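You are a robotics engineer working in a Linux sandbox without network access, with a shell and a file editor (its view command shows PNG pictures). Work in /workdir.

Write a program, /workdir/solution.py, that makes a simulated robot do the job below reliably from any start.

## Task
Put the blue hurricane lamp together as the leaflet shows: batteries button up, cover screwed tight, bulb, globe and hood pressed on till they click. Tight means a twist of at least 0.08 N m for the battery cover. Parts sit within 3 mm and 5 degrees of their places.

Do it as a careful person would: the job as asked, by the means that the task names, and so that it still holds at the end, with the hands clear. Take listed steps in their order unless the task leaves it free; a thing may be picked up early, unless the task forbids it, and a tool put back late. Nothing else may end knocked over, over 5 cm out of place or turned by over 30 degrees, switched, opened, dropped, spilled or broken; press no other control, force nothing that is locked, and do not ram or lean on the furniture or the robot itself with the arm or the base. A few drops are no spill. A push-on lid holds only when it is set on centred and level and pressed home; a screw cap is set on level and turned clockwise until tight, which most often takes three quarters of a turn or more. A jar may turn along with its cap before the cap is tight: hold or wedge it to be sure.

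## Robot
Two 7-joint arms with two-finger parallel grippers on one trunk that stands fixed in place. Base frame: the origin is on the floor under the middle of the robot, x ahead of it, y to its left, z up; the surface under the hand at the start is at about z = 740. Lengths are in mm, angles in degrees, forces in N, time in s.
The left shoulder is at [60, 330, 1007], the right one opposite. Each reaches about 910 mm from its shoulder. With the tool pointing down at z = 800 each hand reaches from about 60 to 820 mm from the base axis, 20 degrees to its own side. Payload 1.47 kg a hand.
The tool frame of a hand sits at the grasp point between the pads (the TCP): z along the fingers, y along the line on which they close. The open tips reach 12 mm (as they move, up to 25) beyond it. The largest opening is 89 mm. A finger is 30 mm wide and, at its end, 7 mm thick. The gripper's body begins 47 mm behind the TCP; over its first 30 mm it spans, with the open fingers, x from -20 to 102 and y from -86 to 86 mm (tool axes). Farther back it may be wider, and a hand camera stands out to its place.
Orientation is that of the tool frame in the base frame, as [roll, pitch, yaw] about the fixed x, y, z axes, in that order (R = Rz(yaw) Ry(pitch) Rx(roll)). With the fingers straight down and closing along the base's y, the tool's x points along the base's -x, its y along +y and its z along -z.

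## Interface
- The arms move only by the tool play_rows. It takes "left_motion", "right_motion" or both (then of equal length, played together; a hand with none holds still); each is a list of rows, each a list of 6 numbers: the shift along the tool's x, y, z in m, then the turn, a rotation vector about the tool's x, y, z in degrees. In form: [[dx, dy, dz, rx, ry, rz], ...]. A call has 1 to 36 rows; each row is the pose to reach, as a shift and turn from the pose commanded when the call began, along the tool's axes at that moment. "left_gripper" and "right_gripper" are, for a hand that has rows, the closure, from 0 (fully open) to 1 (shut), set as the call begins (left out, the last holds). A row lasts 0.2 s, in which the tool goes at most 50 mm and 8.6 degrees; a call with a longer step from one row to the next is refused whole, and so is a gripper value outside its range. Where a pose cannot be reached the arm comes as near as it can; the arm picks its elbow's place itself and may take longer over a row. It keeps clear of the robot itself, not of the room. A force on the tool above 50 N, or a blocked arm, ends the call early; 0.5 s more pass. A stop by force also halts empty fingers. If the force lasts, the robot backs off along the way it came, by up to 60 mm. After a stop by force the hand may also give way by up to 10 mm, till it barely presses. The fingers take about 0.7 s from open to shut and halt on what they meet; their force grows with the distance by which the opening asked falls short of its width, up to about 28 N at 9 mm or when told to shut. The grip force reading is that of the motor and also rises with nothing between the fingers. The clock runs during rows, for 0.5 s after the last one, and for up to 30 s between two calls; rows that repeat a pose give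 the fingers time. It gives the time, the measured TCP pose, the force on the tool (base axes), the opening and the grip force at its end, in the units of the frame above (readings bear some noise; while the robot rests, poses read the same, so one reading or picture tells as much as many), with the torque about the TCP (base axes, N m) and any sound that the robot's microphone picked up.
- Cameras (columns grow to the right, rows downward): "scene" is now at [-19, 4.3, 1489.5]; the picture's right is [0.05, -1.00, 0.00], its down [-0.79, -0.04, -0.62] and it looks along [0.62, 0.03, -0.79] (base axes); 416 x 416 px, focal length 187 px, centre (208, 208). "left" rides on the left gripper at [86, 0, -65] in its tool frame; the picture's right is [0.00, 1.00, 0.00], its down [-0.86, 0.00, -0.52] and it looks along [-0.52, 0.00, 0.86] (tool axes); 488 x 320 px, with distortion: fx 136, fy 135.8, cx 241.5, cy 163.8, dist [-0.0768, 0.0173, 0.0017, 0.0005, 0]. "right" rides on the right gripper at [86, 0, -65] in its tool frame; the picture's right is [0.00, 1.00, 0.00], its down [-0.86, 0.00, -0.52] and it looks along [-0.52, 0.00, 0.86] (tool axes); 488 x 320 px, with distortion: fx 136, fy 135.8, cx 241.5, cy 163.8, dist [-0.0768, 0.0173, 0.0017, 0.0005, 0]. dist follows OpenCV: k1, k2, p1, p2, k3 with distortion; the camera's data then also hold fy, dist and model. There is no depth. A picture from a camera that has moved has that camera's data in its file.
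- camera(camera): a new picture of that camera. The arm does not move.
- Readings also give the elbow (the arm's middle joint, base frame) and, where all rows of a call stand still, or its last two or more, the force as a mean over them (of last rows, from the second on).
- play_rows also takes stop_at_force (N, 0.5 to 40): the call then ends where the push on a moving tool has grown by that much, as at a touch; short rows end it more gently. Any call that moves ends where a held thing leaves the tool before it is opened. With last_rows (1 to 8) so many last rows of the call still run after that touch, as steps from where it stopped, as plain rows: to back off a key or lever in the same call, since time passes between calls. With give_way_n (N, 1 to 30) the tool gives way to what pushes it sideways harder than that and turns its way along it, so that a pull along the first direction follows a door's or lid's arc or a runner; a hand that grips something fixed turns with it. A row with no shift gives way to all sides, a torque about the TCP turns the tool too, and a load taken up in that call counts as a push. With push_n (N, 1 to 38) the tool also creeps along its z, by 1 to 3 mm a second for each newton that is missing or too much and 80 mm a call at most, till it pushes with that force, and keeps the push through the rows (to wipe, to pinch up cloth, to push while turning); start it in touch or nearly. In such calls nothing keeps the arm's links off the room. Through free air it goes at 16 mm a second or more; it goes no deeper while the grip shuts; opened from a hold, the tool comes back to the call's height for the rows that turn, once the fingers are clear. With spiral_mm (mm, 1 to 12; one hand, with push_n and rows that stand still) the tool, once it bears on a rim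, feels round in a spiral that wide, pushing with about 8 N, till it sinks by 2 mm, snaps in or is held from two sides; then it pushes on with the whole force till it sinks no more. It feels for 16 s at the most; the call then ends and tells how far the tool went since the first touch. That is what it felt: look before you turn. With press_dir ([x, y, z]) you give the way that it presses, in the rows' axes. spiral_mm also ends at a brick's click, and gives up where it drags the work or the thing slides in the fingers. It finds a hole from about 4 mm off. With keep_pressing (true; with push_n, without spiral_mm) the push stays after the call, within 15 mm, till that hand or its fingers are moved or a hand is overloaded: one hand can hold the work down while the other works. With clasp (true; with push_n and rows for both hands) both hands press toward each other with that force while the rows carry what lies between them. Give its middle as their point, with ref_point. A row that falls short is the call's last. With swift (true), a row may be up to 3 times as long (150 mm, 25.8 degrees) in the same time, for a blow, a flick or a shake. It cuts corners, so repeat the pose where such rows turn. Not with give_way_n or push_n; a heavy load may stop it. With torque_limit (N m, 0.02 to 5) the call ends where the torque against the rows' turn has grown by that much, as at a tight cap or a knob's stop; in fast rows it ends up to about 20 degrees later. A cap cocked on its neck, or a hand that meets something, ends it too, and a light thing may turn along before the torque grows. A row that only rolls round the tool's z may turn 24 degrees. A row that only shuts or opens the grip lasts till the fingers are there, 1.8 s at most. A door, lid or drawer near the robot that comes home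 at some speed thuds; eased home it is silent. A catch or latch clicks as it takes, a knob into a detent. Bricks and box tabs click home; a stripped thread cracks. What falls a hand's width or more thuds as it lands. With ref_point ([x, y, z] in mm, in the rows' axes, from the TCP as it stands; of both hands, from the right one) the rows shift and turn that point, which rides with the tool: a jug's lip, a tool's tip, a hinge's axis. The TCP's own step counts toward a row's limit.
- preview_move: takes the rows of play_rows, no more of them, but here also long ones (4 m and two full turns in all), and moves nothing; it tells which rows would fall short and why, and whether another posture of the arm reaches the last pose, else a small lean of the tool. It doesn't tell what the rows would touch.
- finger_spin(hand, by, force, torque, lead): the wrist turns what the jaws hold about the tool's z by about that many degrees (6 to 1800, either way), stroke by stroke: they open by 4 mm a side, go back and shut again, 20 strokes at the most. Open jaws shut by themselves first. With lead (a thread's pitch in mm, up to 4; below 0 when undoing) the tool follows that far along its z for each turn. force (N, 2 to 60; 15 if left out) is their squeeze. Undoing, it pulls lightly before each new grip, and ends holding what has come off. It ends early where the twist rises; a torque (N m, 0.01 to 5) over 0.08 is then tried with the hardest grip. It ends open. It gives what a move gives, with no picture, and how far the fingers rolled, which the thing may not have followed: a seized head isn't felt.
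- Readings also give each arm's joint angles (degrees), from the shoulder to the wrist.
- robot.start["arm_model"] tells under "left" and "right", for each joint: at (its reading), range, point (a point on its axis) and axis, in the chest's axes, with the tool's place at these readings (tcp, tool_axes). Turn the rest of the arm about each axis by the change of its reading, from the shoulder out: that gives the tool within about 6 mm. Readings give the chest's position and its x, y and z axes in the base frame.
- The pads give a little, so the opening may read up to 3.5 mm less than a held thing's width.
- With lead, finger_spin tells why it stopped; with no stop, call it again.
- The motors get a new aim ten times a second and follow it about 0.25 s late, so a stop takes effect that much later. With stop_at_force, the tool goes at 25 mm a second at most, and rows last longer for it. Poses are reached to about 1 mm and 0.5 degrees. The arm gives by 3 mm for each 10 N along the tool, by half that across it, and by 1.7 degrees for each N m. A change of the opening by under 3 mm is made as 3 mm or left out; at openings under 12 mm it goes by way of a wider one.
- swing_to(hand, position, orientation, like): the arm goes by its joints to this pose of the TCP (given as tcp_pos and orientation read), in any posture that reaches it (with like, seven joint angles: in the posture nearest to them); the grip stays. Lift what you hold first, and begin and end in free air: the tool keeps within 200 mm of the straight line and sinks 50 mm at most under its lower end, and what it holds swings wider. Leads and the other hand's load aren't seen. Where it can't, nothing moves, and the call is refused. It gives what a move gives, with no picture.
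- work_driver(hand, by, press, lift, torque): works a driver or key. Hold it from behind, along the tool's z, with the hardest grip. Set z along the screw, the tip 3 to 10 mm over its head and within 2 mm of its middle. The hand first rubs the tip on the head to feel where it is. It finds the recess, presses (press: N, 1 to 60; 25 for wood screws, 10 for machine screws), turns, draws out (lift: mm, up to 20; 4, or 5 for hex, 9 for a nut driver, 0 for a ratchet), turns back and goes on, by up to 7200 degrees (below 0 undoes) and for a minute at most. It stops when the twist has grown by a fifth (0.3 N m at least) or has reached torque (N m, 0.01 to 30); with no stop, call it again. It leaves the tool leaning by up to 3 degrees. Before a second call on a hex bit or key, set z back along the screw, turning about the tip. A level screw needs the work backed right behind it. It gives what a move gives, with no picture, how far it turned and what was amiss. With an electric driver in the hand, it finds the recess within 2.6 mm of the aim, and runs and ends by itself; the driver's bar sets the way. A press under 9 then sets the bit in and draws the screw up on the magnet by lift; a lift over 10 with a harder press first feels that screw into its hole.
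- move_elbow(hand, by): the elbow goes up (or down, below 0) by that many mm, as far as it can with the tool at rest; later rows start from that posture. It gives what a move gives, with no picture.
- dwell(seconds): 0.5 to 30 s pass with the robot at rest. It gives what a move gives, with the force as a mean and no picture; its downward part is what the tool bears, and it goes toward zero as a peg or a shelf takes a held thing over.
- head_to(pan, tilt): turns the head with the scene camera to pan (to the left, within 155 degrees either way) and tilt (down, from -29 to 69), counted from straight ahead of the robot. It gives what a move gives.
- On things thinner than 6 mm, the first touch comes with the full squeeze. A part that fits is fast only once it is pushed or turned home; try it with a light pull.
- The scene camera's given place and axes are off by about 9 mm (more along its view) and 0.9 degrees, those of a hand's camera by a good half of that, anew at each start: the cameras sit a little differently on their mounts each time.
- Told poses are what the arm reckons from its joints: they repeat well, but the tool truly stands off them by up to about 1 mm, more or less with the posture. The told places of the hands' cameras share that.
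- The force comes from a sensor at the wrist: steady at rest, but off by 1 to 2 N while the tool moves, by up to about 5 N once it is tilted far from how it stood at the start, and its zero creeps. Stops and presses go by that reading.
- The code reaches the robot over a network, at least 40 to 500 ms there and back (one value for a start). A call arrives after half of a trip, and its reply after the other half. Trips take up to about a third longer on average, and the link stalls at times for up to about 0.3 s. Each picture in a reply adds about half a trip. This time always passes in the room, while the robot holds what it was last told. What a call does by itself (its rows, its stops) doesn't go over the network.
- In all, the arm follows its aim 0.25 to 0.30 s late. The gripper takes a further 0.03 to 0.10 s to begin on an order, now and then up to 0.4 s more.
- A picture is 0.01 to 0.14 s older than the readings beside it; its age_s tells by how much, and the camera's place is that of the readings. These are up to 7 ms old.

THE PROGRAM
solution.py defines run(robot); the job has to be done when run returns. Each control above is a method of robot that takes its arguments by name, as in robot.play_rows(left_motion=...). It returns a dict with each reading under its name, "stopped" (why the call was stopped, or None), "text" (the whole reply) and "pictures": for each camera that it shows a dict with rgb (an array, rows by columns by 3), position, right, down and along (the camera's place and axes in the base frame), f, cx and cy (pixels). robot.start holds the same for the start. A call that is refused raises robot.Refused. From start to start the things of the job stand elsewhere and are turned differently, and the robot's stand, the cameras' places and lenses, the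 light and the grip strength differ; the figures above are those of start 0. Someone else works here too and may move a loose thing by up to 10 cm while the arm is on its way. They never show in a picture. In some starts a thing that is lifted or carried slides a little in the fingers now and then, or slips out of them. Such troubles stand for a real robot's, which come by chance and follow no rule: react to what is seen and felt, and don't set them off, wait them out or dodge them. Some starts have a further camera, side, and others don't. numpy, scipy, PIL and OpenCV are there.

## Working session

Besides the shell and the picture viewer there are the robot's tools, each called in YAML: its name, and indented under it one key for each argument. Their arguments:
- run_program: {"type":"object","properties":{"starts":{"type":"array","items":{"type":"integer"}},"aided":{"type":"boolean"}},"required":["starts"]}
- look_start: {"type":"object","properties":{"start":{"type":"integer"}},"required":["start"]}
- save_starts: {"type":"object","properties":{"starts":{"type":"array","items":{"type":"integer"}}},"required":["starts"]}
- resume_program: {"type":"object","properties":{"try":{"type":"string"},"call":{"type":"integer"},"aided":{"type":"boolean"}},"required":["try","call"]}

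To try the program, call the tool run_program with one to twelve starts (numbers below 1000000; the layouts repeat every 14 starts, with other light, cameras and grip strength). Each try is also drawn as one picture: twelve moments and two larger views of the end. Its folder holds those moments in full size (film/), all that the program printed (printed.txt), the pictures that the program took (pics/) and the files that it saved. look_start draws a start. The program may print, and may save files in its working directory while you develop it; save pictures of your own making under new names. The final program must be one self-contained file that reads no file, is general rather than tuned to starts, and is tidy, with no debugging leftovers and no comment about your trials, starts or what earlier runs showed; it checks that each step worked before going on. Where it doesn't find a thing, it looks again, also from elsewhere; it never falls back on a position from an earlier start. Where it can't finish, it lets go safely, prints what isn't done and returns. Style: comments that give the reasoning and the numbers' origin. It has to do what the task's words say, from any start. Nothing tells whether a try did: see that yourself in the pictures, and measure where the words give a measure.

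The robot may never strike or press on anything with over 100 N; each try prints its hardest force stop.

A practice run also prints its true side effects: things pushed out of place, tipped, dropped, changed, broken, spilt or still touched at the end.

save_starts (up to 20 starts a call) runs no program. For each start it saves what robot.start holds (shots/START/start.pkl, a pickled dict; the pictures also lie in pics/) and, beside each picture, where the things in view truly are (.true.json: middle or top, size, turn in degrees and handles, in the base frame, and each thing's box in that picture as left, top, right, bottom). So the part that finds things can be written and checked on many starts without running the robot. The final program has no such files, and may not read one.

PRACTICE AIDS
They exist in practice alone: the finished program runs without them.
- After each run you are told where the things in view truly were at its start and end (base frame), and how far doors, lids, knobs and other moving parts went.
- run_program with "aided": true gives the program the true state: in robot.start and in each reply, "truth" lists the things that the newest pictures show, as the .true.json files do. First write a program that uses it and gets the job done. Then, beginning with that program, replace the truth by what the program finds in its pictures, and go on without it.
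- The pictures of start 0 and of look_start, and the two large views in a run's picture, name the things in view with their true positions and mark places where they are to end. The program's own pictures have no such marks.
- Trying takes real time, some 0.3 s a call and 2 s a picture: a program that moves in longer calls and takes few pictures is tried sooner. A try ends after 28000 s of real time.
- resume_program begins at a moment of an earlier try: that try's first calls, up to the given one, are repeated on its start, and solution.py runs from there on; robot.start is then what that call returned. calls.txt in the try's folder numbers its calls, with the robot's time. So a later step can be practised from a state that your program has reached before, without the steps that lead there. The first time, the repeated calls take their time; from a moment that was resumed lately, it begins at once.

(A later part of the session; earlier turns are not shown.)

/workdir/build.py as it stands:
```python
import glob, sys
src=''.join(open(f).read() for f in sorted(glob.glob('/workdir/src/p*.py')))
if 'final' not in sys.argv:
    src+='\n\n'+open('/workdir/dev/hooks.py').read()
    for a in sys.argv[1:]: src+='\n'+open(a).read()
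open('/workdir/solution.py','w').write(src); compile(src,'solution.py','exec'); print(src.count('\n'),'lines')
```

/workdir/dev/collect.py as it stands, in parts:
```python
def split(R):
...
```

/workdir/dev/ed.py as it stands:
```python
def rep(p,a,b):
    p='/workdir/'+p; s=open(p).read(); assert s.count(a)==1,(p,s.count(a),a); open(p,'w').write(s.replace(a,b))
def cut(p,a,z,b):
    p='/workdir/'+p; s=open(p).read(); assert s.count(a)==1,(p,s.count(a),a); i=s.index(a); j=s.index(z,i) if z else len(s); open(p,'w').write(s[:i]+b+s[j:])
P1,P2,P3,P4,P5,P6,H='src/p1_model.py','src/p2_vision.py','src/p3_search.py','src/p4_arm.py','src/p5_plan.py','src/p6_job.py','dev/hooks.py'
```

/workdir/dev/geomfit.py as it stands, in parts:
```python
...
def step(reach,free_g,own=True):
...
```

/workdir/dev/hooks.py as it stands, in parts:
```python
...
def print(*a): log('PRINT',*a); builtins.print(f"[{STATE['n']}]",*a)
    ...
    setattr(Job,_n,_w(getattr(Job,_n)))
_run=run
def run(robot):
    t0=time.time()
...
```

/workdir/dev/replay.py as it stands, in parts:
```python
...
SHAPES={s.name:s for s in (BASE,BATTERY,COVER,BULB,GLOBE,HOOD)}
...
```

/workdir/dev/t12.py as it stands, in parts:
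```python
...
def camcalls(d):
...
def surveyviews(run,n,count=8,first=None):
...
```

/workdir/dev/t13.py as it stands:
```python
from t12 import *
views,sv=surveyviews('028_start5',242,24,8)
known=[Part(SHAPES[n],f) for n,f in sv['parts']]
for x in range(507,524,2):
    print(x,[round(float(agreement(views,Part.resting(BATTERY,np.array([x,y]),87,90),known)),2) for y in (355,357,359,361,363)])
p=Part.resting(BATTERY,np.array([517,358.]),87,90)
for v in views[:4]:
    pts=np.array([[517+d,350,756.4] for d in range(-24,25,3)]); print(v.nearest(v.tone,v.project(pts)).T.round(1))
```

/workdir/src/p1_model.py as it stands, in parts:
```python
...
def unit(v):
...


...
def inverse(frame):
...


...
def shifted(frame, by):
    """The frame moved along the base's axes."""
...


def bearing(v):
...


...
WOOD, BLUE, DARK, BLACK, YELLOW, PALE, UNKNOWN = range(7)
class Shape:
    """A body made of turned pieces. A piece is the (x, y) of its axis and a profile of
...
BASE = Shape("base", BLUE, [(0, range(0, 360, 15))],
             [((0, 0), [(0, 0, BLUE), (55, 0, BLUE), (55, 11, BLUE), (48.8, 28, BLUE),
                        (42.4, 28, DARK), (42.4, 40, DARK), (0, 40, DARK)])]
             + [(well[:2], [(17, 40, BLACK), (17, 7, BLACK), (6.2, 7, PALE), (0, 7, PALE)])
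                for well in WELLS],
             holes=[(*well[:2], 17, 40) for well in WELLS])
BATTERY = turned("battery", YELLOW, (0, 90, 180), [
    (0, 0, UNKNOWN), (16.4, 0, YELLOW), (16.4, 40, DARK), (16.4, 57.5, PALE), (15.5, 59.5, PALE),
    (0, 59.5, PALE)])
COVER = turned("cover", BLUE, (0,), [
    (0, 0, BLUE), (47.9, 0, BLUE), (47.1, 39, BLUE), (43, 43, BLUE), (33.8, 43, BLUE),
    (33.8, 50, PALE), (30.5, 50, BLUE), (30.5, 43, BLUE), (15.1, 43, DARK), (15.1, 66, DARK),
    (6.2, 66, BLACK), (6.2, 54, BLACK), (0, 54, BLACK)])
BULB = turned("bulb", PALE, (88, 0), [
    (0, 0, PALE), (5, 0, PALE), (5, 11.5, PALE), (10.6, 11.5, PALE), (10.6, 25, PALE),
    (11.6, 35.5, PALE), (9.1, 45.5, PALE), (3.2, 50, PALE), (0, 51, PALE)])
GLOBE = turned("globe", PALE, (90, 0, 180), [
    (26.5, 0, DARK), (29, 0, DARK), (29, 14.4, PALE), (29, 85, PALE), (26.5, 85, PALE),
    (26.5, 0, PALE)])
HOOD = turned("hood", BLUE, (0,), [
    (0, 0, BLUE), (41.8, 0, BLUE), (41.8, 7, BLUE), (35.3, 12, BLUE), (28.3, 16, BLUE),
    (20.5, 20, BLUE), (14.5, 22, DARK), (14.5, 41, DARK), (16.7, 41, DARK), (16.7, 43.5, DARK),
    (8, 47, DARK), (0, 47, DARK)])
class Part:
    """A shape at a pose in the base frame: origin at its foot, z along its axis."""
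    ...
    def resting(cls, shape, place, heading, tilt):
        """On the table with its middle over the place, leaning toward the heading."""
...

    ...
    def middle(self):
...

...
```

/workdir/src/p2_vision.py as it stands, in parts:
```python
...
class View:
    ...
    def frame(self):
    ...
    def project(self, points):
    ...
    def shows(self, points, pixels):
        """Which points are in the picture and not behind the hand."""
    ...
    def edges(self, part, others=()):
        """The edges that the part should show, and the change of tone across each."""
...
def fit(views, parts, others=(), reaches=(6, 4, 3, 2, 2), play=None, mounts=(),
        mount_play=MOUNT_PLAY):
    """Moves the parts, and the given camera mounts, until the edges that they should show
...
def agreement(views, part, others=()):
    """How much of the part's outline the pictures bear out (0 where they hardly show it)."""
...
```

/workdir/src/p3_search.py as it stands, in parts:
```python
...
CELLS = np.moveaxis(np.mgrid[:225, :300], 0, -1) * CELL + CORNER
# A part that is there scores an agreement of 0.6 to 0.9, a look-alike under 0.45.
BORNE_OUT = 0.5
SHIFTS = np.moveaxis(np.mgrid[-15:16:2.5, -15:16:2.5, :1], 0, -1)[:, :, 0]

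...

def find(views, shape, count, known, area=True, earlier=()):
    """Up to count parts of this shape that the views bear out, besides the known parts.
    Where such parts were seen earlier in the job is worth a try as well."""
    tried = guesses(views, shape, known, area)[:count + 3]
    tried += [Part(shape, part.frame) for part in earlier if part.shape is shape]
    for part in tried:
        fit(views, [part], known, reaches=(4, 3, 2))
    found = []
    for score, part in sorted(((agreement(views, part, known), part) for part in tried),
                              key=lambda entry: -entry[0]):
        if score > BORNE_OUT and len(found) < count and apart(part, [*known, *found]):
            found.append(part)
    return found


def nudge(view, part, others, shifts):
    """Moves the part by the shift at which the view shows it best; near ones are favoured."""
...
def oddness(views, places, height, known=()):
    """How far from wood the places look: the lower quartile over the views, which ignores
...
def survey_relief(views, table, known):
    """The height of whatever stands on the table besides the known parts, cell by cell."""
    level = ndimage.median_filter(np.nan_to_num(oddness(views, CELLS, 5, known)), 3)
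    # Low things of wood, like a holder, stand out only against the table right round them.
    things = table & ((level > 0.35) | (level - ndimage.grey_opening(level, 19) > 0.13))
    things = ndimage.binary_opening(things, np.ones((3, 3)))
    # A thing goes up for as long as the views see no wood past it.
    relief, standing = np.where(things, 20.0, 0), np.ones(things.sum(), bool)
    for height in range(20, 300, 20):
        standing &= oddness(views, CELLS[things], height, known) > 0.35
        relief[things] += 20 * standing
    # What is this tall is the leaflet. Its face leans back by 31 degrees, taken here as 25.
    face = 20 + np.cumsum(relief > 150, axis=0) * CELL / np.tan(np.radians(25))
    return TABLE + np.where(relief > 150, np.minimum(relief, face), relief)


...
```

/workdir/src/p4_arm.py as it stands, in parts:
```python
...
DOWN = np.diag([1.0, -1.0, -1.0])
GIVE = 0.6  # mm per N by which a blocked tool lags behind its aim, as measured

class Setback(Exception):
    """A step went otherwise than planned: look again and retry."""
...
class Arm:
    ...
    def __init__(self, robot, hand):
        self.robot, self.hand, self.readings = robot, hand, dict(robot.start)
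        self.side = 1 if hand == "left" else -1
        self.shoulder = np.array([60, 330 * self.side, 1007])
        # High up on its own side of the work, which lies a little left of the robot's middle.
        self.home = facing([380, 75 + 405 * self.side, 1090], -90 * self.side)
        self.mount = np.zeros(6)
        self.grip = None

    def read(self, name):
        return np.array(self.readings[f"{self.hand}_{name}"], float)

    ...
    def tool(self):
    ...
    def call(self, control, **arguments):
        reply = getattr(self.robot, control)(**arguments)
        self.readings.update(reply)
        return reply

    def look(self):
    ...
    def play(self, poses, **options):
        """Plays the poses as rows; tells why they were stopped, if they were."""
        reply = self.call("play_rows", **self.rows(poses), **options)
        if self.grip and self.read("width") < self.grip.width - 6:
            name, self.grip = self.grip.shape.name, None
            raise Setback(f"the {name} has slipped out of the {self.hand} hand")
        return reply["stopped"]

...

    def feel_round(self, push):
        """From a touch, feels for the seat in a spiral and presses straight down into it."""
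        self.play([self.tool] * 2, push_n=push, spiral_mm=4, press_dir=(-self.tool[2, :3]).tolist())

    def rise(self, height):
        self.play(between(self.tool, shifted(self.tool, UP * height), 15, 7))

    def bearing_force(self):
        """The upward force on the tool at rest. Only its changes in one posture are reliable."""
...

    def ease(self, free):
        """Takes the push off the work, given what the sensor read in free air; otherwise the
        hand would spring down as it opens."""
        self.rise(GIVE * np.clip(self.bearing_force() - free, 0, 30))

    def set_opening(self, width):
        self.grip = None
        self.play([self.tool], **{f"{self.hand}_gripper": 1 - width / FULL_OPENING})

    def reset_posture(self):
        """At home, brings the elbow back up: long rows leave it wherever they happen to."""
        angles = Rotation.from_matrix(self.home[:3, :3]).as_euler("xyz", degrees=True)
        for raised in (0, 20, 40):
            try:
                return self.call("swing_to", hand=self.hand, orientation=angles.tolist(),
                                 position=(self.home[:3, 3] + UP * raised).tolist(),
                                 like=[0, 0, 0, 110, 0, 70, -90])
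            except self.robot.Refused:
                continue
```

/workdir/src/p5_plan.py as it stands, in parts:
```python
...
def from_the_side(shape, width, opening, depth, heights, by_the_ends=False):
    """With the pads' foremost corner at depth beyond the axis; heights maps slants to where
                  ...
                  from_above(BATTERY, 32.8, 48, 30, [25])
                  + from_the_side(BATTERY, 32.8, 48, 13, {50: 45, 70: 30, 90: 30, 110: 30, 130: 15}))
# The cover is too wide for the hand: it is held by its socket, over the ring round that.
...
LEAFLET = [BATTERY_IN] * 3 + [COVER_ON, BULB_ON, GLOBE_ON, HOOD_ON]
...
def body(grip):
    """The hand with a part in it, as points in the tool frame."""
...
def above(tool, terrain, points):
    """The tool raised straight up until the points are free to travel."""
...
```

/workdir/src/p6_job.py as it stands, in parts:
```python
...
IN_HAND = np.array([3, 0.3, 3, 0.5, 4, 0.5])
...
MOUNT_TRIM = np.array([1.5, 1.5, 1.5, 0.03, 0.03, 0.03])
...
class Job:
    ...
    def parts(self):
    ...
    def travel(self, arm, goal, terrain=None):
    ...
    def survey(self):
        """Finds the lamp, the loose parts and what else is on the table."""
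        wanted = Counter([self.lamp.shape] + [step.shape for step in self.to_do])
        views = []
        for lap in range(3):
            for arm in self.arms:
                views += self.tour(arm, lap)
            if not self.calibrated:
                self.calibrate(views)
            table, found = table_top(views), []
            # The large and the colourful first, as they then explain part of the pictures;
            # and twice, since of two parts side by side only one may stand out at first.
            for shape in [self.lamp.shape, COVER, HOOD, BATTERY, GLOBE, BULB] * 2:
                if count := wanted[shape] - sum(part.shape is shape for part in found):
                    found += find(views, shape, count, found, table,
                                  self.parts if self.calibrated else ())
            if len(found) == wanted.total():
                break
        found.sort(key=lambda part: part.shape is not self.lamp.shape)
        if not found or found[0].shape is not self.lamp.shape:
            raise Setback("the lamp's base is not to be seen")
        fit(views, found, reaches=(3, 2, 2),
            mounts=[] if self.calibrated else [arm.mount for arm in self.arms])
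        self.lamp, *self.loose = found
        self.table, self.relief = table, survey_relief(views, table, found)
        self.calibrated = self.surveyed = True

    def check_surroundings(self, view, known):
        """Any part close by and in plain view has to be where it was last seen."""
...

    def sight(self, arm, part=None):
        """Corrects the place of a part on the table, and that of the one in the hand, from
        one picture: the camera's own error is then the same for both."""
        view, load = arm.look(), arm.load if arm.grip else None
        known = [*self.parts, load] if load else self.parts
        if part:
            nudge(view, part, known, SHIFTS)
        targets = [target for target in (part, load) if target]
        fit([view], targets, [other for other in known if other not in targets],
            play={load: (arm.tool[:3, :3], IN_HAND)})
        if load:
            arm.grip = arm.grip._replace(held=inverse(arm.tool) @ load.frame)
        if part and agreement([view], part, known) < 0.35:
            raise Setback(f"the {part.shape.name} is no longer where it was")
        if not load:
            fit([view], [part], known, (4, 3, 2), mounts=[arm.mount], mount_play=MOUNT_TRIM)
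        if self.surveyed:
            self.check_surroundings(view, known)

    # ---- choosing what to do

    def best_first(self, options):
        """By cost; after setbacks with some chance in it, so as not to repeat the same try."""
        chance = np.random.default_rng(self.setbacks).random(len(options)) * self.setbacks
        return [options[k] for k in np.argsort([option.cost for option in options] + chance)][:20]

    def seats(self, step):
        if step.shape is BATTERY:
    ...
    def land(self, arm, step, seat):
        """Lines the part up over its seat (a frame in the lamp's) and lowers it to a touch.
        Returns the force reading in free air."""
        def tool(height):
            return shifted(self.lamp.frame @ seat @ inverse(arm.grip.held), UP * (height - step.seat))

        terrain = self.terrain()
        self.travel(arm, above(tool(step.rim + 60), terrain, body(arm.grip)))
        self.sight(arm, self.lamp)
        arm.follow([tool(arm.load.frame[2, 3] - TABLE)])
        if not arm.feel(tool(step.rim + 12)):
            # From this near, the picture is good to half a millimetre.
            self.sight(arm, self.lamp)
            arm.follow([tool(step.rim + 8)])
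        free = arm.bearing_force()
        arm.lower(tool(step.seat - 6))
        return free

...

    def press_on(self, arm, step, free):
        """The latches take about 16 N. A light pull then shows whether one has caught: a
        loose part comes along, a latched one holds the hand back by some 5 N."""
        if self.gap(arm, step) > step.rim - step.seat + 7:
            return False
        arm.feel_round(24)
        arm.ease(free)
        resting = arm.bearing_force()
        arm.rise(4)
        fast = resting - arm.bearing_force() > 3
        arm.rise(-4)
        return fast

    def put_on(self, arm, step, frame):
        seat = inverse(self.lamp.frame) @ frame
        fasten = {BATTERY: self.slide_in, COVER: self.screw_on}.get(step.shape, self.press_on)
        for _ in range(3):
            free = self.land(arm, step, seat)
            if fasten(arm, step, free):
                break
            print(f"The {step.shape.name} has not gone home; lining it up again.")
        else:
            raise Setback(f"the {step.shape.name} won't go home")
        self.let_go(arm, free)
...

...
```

```bash
cd /workdir/dev && cat > /tmp/e1.py <<'E'
from ed import *
# relief
rep(P3,'''    level = ndimage.median_filter(np.nan_to_num(oddness(views, CELLS, 5, known)), 3)
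''','''    odd = oddness(views, CELLS, 5, known)
    level = ndimage.median_filter(np.nan_to_num(odd, nan=1), 3)
''')
rep(P3,'''    things = table & ((level > 0.35) | (level - ndimage.grey_opening(level, 19) > 0.13))
    things = ndimage.binary_opening(things, np.ones((3, 3)))
''','''    things = (level > 0.35) | (level - ndimage.grey_opening(level, 19) > 0.13)
    things = ndimage.binary_opening(things & table & np.isfinite(odd), np.ones((3, 3)))
''')
# arm
rep(P4,'''        self.grip = None

    def read''','''        self.grip = None
        self.clicks = 0

    def read''')
rep(P4,'''        self.readings.update(reply)
''','''        self.readings.update(reply)
        self.clicks += "snap" in str(reply.get("heard"))
''')
rep(P4,"self.grip.width - 6:","self.grip.width - 5:")
cut(P4,'    def feel_round','    def rise','''    def press(self, force, **options):
        """From a touch, presses straight down with this force."""
        self.play([self.tool] * 12, push_n=force, press_dir=(-self.tool[2, :3]).tolist(), **options)

''')
cut(P4,'    def ease','    def set_opening','''    def ease(self, free):
        """Takes any push or pull off the work, given what the sensor read in free air;
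        otherwise the hand would spring as it opens. No part weighs more than 1.5 N."""
        for _ in range(4):
            push = self.bearing_force() - free
            if -1.5 < push < 2.5:
                break
            self.rise(GIVE * np.clip(push, -30, 30))

    def holds_fast(self, free):
        """A light pull: a loose part comes along, a latched one holds the hand back."""
        for _ in range(3):
            self.rise(3)
            if self.bearing_force() < free - 3:
                return True
        return False

''')
rep(P4,"GIVE = 0.6  # mm per N by which a blocked tool lags behind its aim, as measured","GIVE = 0.6  # mm per N by which a blocked tool lags behind its aim, at the least")
cut(P6,'    def press_on','    def put_on','''    def press_on(self, arm, step, free):
        """The latches take about 16 N and a part drops into its seat from 1 mm off. A spiral
        finds the seat from farther, but within the seat it would only drag the lamp about,
        so it comes first only where the part has plainly landed on the rim."""
        gap, clicks = self.gap(arm, step), arm.clicks
        if gap > step.rim - step.seat + 7:
            return False
        for options in [{}, {"spiral_mm": 5}, {}][gap > 7.5:]:
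            arm.press(24, **options)
            arm.ease(free)
            if arm.clicks > clicks:
                return True
        return arm.holds_fast(free)

''')
rep(P6,'''        self.travel(arm, above(tool(step.rim + 60), terrain, body(arm.grip)))
        self.sight(arm, self.lamp)
''','''        hover = tool(step.rim + 60)
        # If the part hides the lamp, the camera gets to see past it once the hand draws back.
        for back in (0, 70):
            place = shifted(hover, -back * unit(hover[:3, 0] * (1, 1, 0)))
            self.travel(arm, above(place, terrain, body(arm.grip)), terrain)
            if self.sight(arm, self.lamp):
                break
''')
cut(P6,'    def sight','    # ---- choosing','''    def sight(self, arm, part=None):
        """Corrects the place of a part on the table, and that of the one in the hand, from
        one picture: the camera's own error is then the same for both. Tells whether enough
        of the former was in view."""
        view, load = arm.look(), arm.load if arm.grip else None
        known = [*self.parts, load] if load else self.parts
        if part and len(view.edges(part, known).points) < (30 if load else 10):
            part = None
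        if part:
            nudge(view, part, known, SHIFTS)
        targets = [target for target in (part, load) if target]
        fit([view], targets, [other for other in known if other not in targets],
            play={load: (arm.tool[:3, :3], IN_HAND)})
        if load:
            arm.grip = arm.grip._replace(held=inverse(arm.tool) @ load.frame)
        if part and agreement([view], part, known) < 0.35:
            raise Setback(f"the {part.shape.name} is no longer where it was")
        if part and not load:
            fit([view], [part], known, (4, 3, 2), mounts=[arm.mount], mount_play=MOUNT_TRIM)
        if self.surveyed:
            self.check_surroundings(view, known)
        return part is not None

''')
E
python3 /tmp/e1.py && cd /workdir && python3 build.py && cd dev && python3 t12.py && cat t13.py
```

```text
Traceback (most recent call last):
  File "/tmp/e1.py", line 1, in <module>
    from ed import *
ModuleNotFoundError: No module named 'ed'
```

View /workdir/view/a.png

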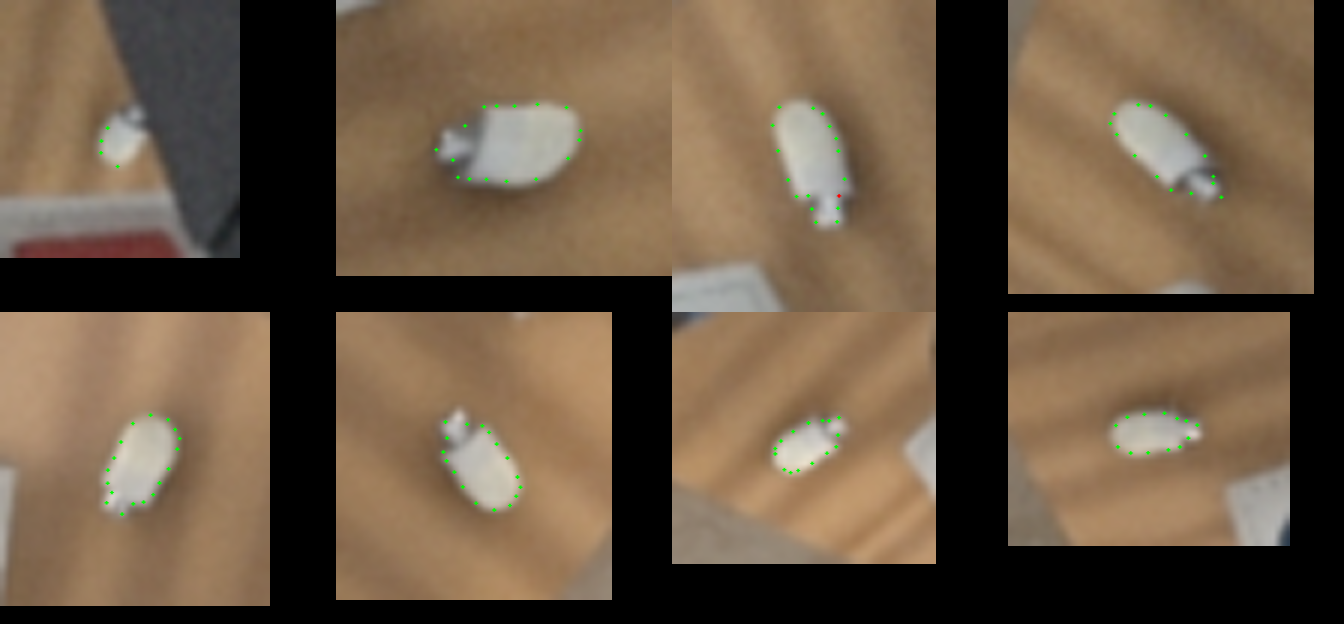

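```bash
cd /workdir/dev && export PYTHONPATH=/workdir/dev && python3 /tmp/e1.py && cd /workdir && python3 build.py && cd dev && python3 t12.py && cat t13.py
```

```text
1404 linesTraceback (most recent call last):
  File "/workdir/dev/t12.py", line 1, in <module>
    from replay import *
  File "/workdir/dev/replay.py", line 2, in <module>
    from data import *
  File "/workdir/dev/data.py", line 1, in <module>
    import glob, json, re, sys, time, numpy as np, cv2
ModuleNotFoundError: No module named 'cv2'
```

View /workdir/view/a.png

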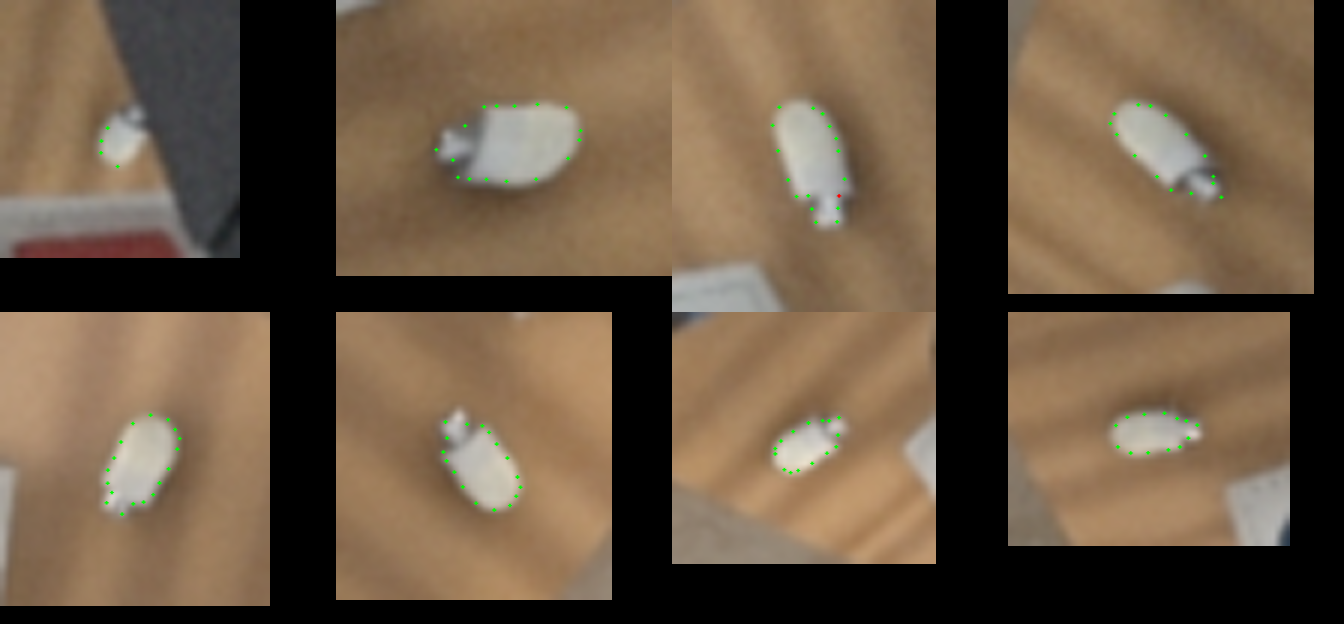

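```bash
cd /workdir/dev && python3 t12.py; cat t13.py; tail -5 ../runs/028_start5/printed.txt; grep -n "SURVEY" ../runs/028_start5/log.txt | cut -c1-40
```

```text
[('base', array([559.94, 100.64, 760.01])), ('cover', array([558.37, -71.66, 773.  ])), ('hood', array([353.86,  52.67, 763.5 ])), ('globe', array([662.57, 341.33, 768.99])), ('bulb', array([462.11, 150.25, 751.23]))]
[[518. 362.]
 [670. 746.]
 [618. 746.]
 [502. 746.]
 [562. 746.]]
[520.63 358.67 756.4 ] 90 89 0.5706758070781379
[509.76 354.52 769.75] 180 -167 0.3275129823813835
[621.92 754.75 756.4 ] 90 -133 0.24272389289229837
[573.81 745.18 756.4 ] 90 -128 0.28730211564651786
[668.58 768.97 769.75] 180 -9 0.30905664889770157
from t12 import *
views,sv=surveyviews('028_start5',242,24,8)
known=[Part(SHAPES[n],f) for n,f in sv['parts']]
for x in range(507,524,2):
    print(x,[round(float(agreement(views,Part.resting(BATTERY,np.array([x,y]),87,90),known)),2) for y in (355,357,359,361,363)])
p=Part.resting(BATTERY,np.array([517,358.]),87,90)
for v in views[:4]:
    pts=np.array([[517+d,350,756.4] for d in range(-24,25,3)]); print(v.nearest(v.tone,v.project(pts)).T.round(1))
[618] Setback: the battery is not to be seen.
[712] Setback: the battery is not to be seen.
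[806] Setback: the battery is not to be seen.
[812] Not done: battery, cover, bulb, globe, hood
812 calls, clock 1789.0, real 779s
32:SURVEY 8s cpu [array([-2.4,  1.2, -5.
135:SURVEY 6s cpu [array([-2.4,  0.7, -4
284:SURVEY 29s cpu [array([-2.4,  0.6, -
385:SURVEY 26s cpu [array([-2.4,  0.6, -
486:SURVEY 27s cpu [array([-2.4,  0.6, -
587:SURVEY 27s cpu [array([-2.4,  0.6, -
688:SURVEY 29s cpu [array([-2.4,  0.6, -
789:SURVEY 33s cpu [array([-2.4,  0.6, -
890:SURVEY 33s cpu [array([-2.4,  0.6, -
```

View /workdir/view/a.png

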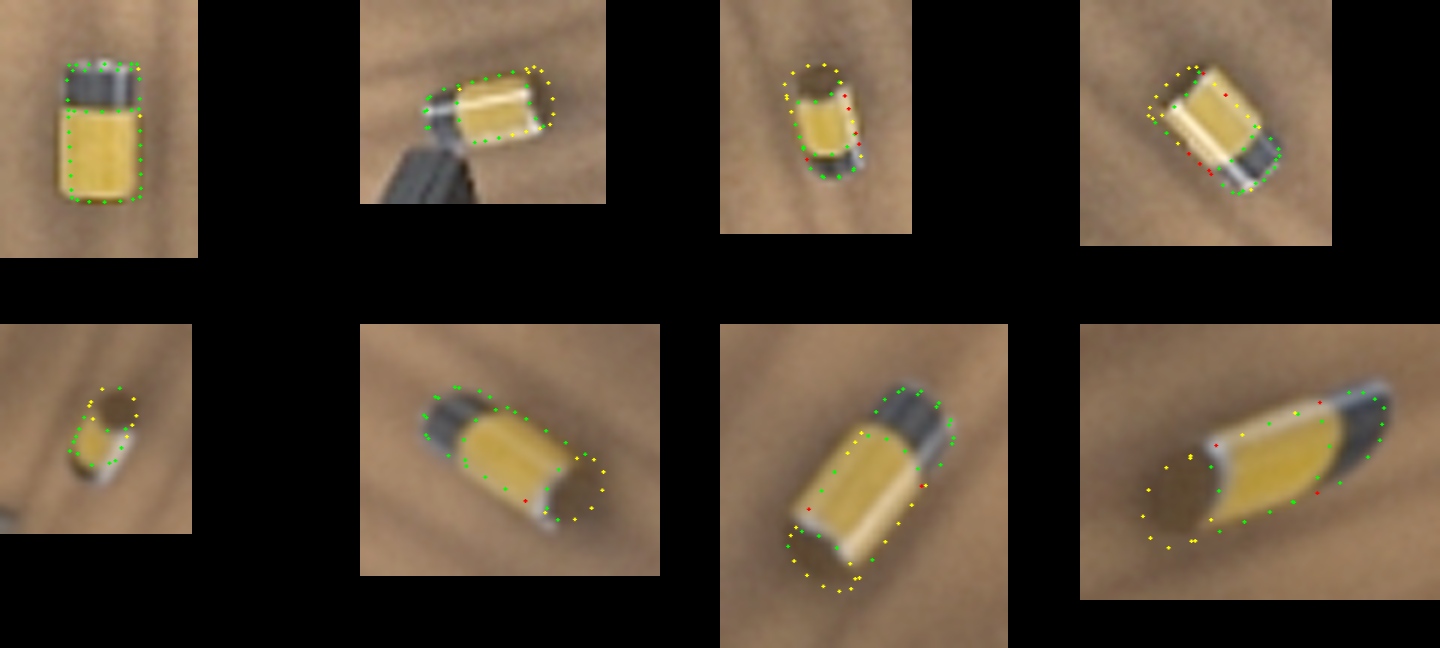

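```bash
cd /workdir/dev && cat > t16.py <<'E'
from t12 import *
d=glob.glob('/workdir/runs/028_start5')[0]
clock={int(l.split()[0]):l.split()[1] for l in open(d+'/calls.txt')}
c=camcalls(d); inv={v.split('/')[-1][:-4]:k for k,v in c.items()}
for n in (242,336,806):
    views,sv=surveyviews('028_start5',n,24)
    known=[Part(SHAPES[k],f) for k,f in sv['parts']]
    for v in views:
        p=Part.resting(BATTERY,np.array([520,358.]),87,90)
        if not v.shows(p.middle,v.project(p.middle)) or np.linalg.norm(v.frame[:3,3]-p.middle)>480: continue
        nudge(v,p,known,SHIFTS); fit([v],[p],known,reaches=(4,3,2))
        print(v.name,clock[inv[v.name]],p.middle[:2],round(bearing(p.axis)),round(agreement([v],p,known),2),round(np.linalg.norm(v.frame[:3,3]-p.middle)))
E
python3 t16.py; ls ../runs/028_start5/pics | head -5
```

```text
190_left 307.4 [517.81 358.83] 85 0.61 389
194_left 313.0 [520.64 358.68] 88 0.48 468
200_left 322.0 [508.49 359.17] 88 0.53 418
212_right 346.1 [519.21 359.2 ] 87 0.42 439
221_left 367.2 [510.18 357.56] 86 0.53 406
224_left 372.1 [521.06 357.5 ] 88 0.53 449
228_left 377.0 [520.8  357.81] 87 0.45 441
231_left 381.9 [510.39 359.81] 87 0.56 393
255_left 439.7 [513.36 357.88] 86 0.63 404
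259_left 445.7 [520.5  356.99] 87 0.49 441
265_left 455.1 [510.85 356.27] 88 0.59 441
293_left 520.0 [517.91 358.74] 85 0.62 389
296_left 525.8 [521.77 358.48] 88 0.52 467
303_left 535.0 [523.45 358.13] 87 0.52 418
314_right 559.2 [518.55 358.57] 88 0.43 437
323_left 579.9 [510.14 357.24] 87 0.53 405
326_left 584.7 [520.99 357.64] 88 0.53 448
330_left 589.7 [520.64 357.86] 86 0.45 441
333_left 594.5 [518.74 358.54] 83 0.43 394
356_left 651.6 [512.65 357.68] 87 0.61 404
360_left 657.7 [522.03 357.  ] 89 0.5 441
366_left 666.8 [511.   357.05] 86 0.62 441
784_left 1582.4 [518.29 358.98] 85 0.64 389
787_left 1588.5 [521.93 358.18] 90 0.54 466
793_left 1597.7 [523.66 358.16] 88 0.5 418
804_right 1621.4 [519.78 359.08] 89 0.44 439
813_left 1642.8 [509.62 357.9 ] 87 0.54 406
816_left 1647.7 [521.3  357.96] 89 0.55 448
819_left 1652.5 [520.35 357.95] 86 0.45 442
822_left 1657.5 [510.43 359.38] 87 0.58 392
845_left 1717.3 [513.21 357.47] 87 0.63 404
848_left 1723.4 [520.41 357.17] 87 0.46 442
854_left 1732.4 [511.67 357.15] 88 0.62 442
000_left.json
000_left.png
000_right.json
000_right.png
000_scene.json
```

```bash
cd /workdir/dev && cat > e.py <<'E'
from ed import *
rep(P3,'''# A part that is there scores an agreement of 0.6 to 0.9, a look-alike under 0.45.
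BORNE_OUT = 0.5
''','')
rep(P3,'''def find(views, shape, count, known, area=True, earlier=()):
    """Up to count parts of this shape that the views bear out, besides the known parts.
    Where such parts were seen earlier in the job is worth a try as well."""''','''def find(views, shape, count, known, area, earlier, least):
    """Up to count parts of this shape, besides the known parts, that reach the least
    agreement. Where such parts were seen earlier in the job is worth a try as well."""''')
rep(P3,"score > BORNE_OUT","score > least")
rep(P6,'''        for lap in range(3):
''','''        # A part agrees by 0.6 to 0.9, or less where it glints; a look-alike by under 0.45.
        # A doubtful find is better than none: it is checked from close by before any grip.
        for lap, least in enumerate((0.5, 0.45, 0.38)):
''')
rep(P6,"self.parts if self.calibrated else ())","self.parts if self.calibrated else (), least)")
rep(P5,"from_the_side(BATTERY, 32.8, 48, 13,","from_the_side(BATTERY, 32.8, 58, 13,")
rep(H,'''_run=run
''','''_advance=Job.advance
def advance(self):
    pickle.dump(dict(todo=len(self.to_do),wells=self.wells,parts=[(p.shape.name,p.frame) for p in self.parts],pieces=self.lamp.shape.pieces,relief=self.relief,table=self.table,mounts=[a.mount for a in self.arms],flags=(self.calibrated,self.surveyed,self.errands,self.setbacks)),open(f"state_{STATE['n']:03d}.pkl",'wb'))
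    _advance(self)
Job.advance=advance
def restore(path):
    s=pickle.load(open(path,'rb')); SH={x.name:x for x in (BASE,BATTERY,COVER,BULB,GLOBE,HOOD)}; _init=Job.__init__
    def init(self,robot):
        _init(self,robot); self.to_do=LEAFLET[-s['todo']:]; self.wells=s['wells']; self.lamp,*self.loose=[Part(SH[n],f) for n,f in s['parts']]
        self.lamp.shape=Shape('base',BLUE,BASE.rests,s['pieces'],BASE.holes); self.relief,self.table=s['relief'],s['table']
        for a,m in zip(self.arms,s['mounts']): a.mount[:]=m
        self.calibrated,self.surveyed,self.errands,self.setbacks=s['flags']; STATE['n']=int(path.split('_')[-1][:-4])
    Job.__init__=init
_run=run
''')
E
python3 e.py && cd .. && python3 build.py
```

```text
1417 lines
```

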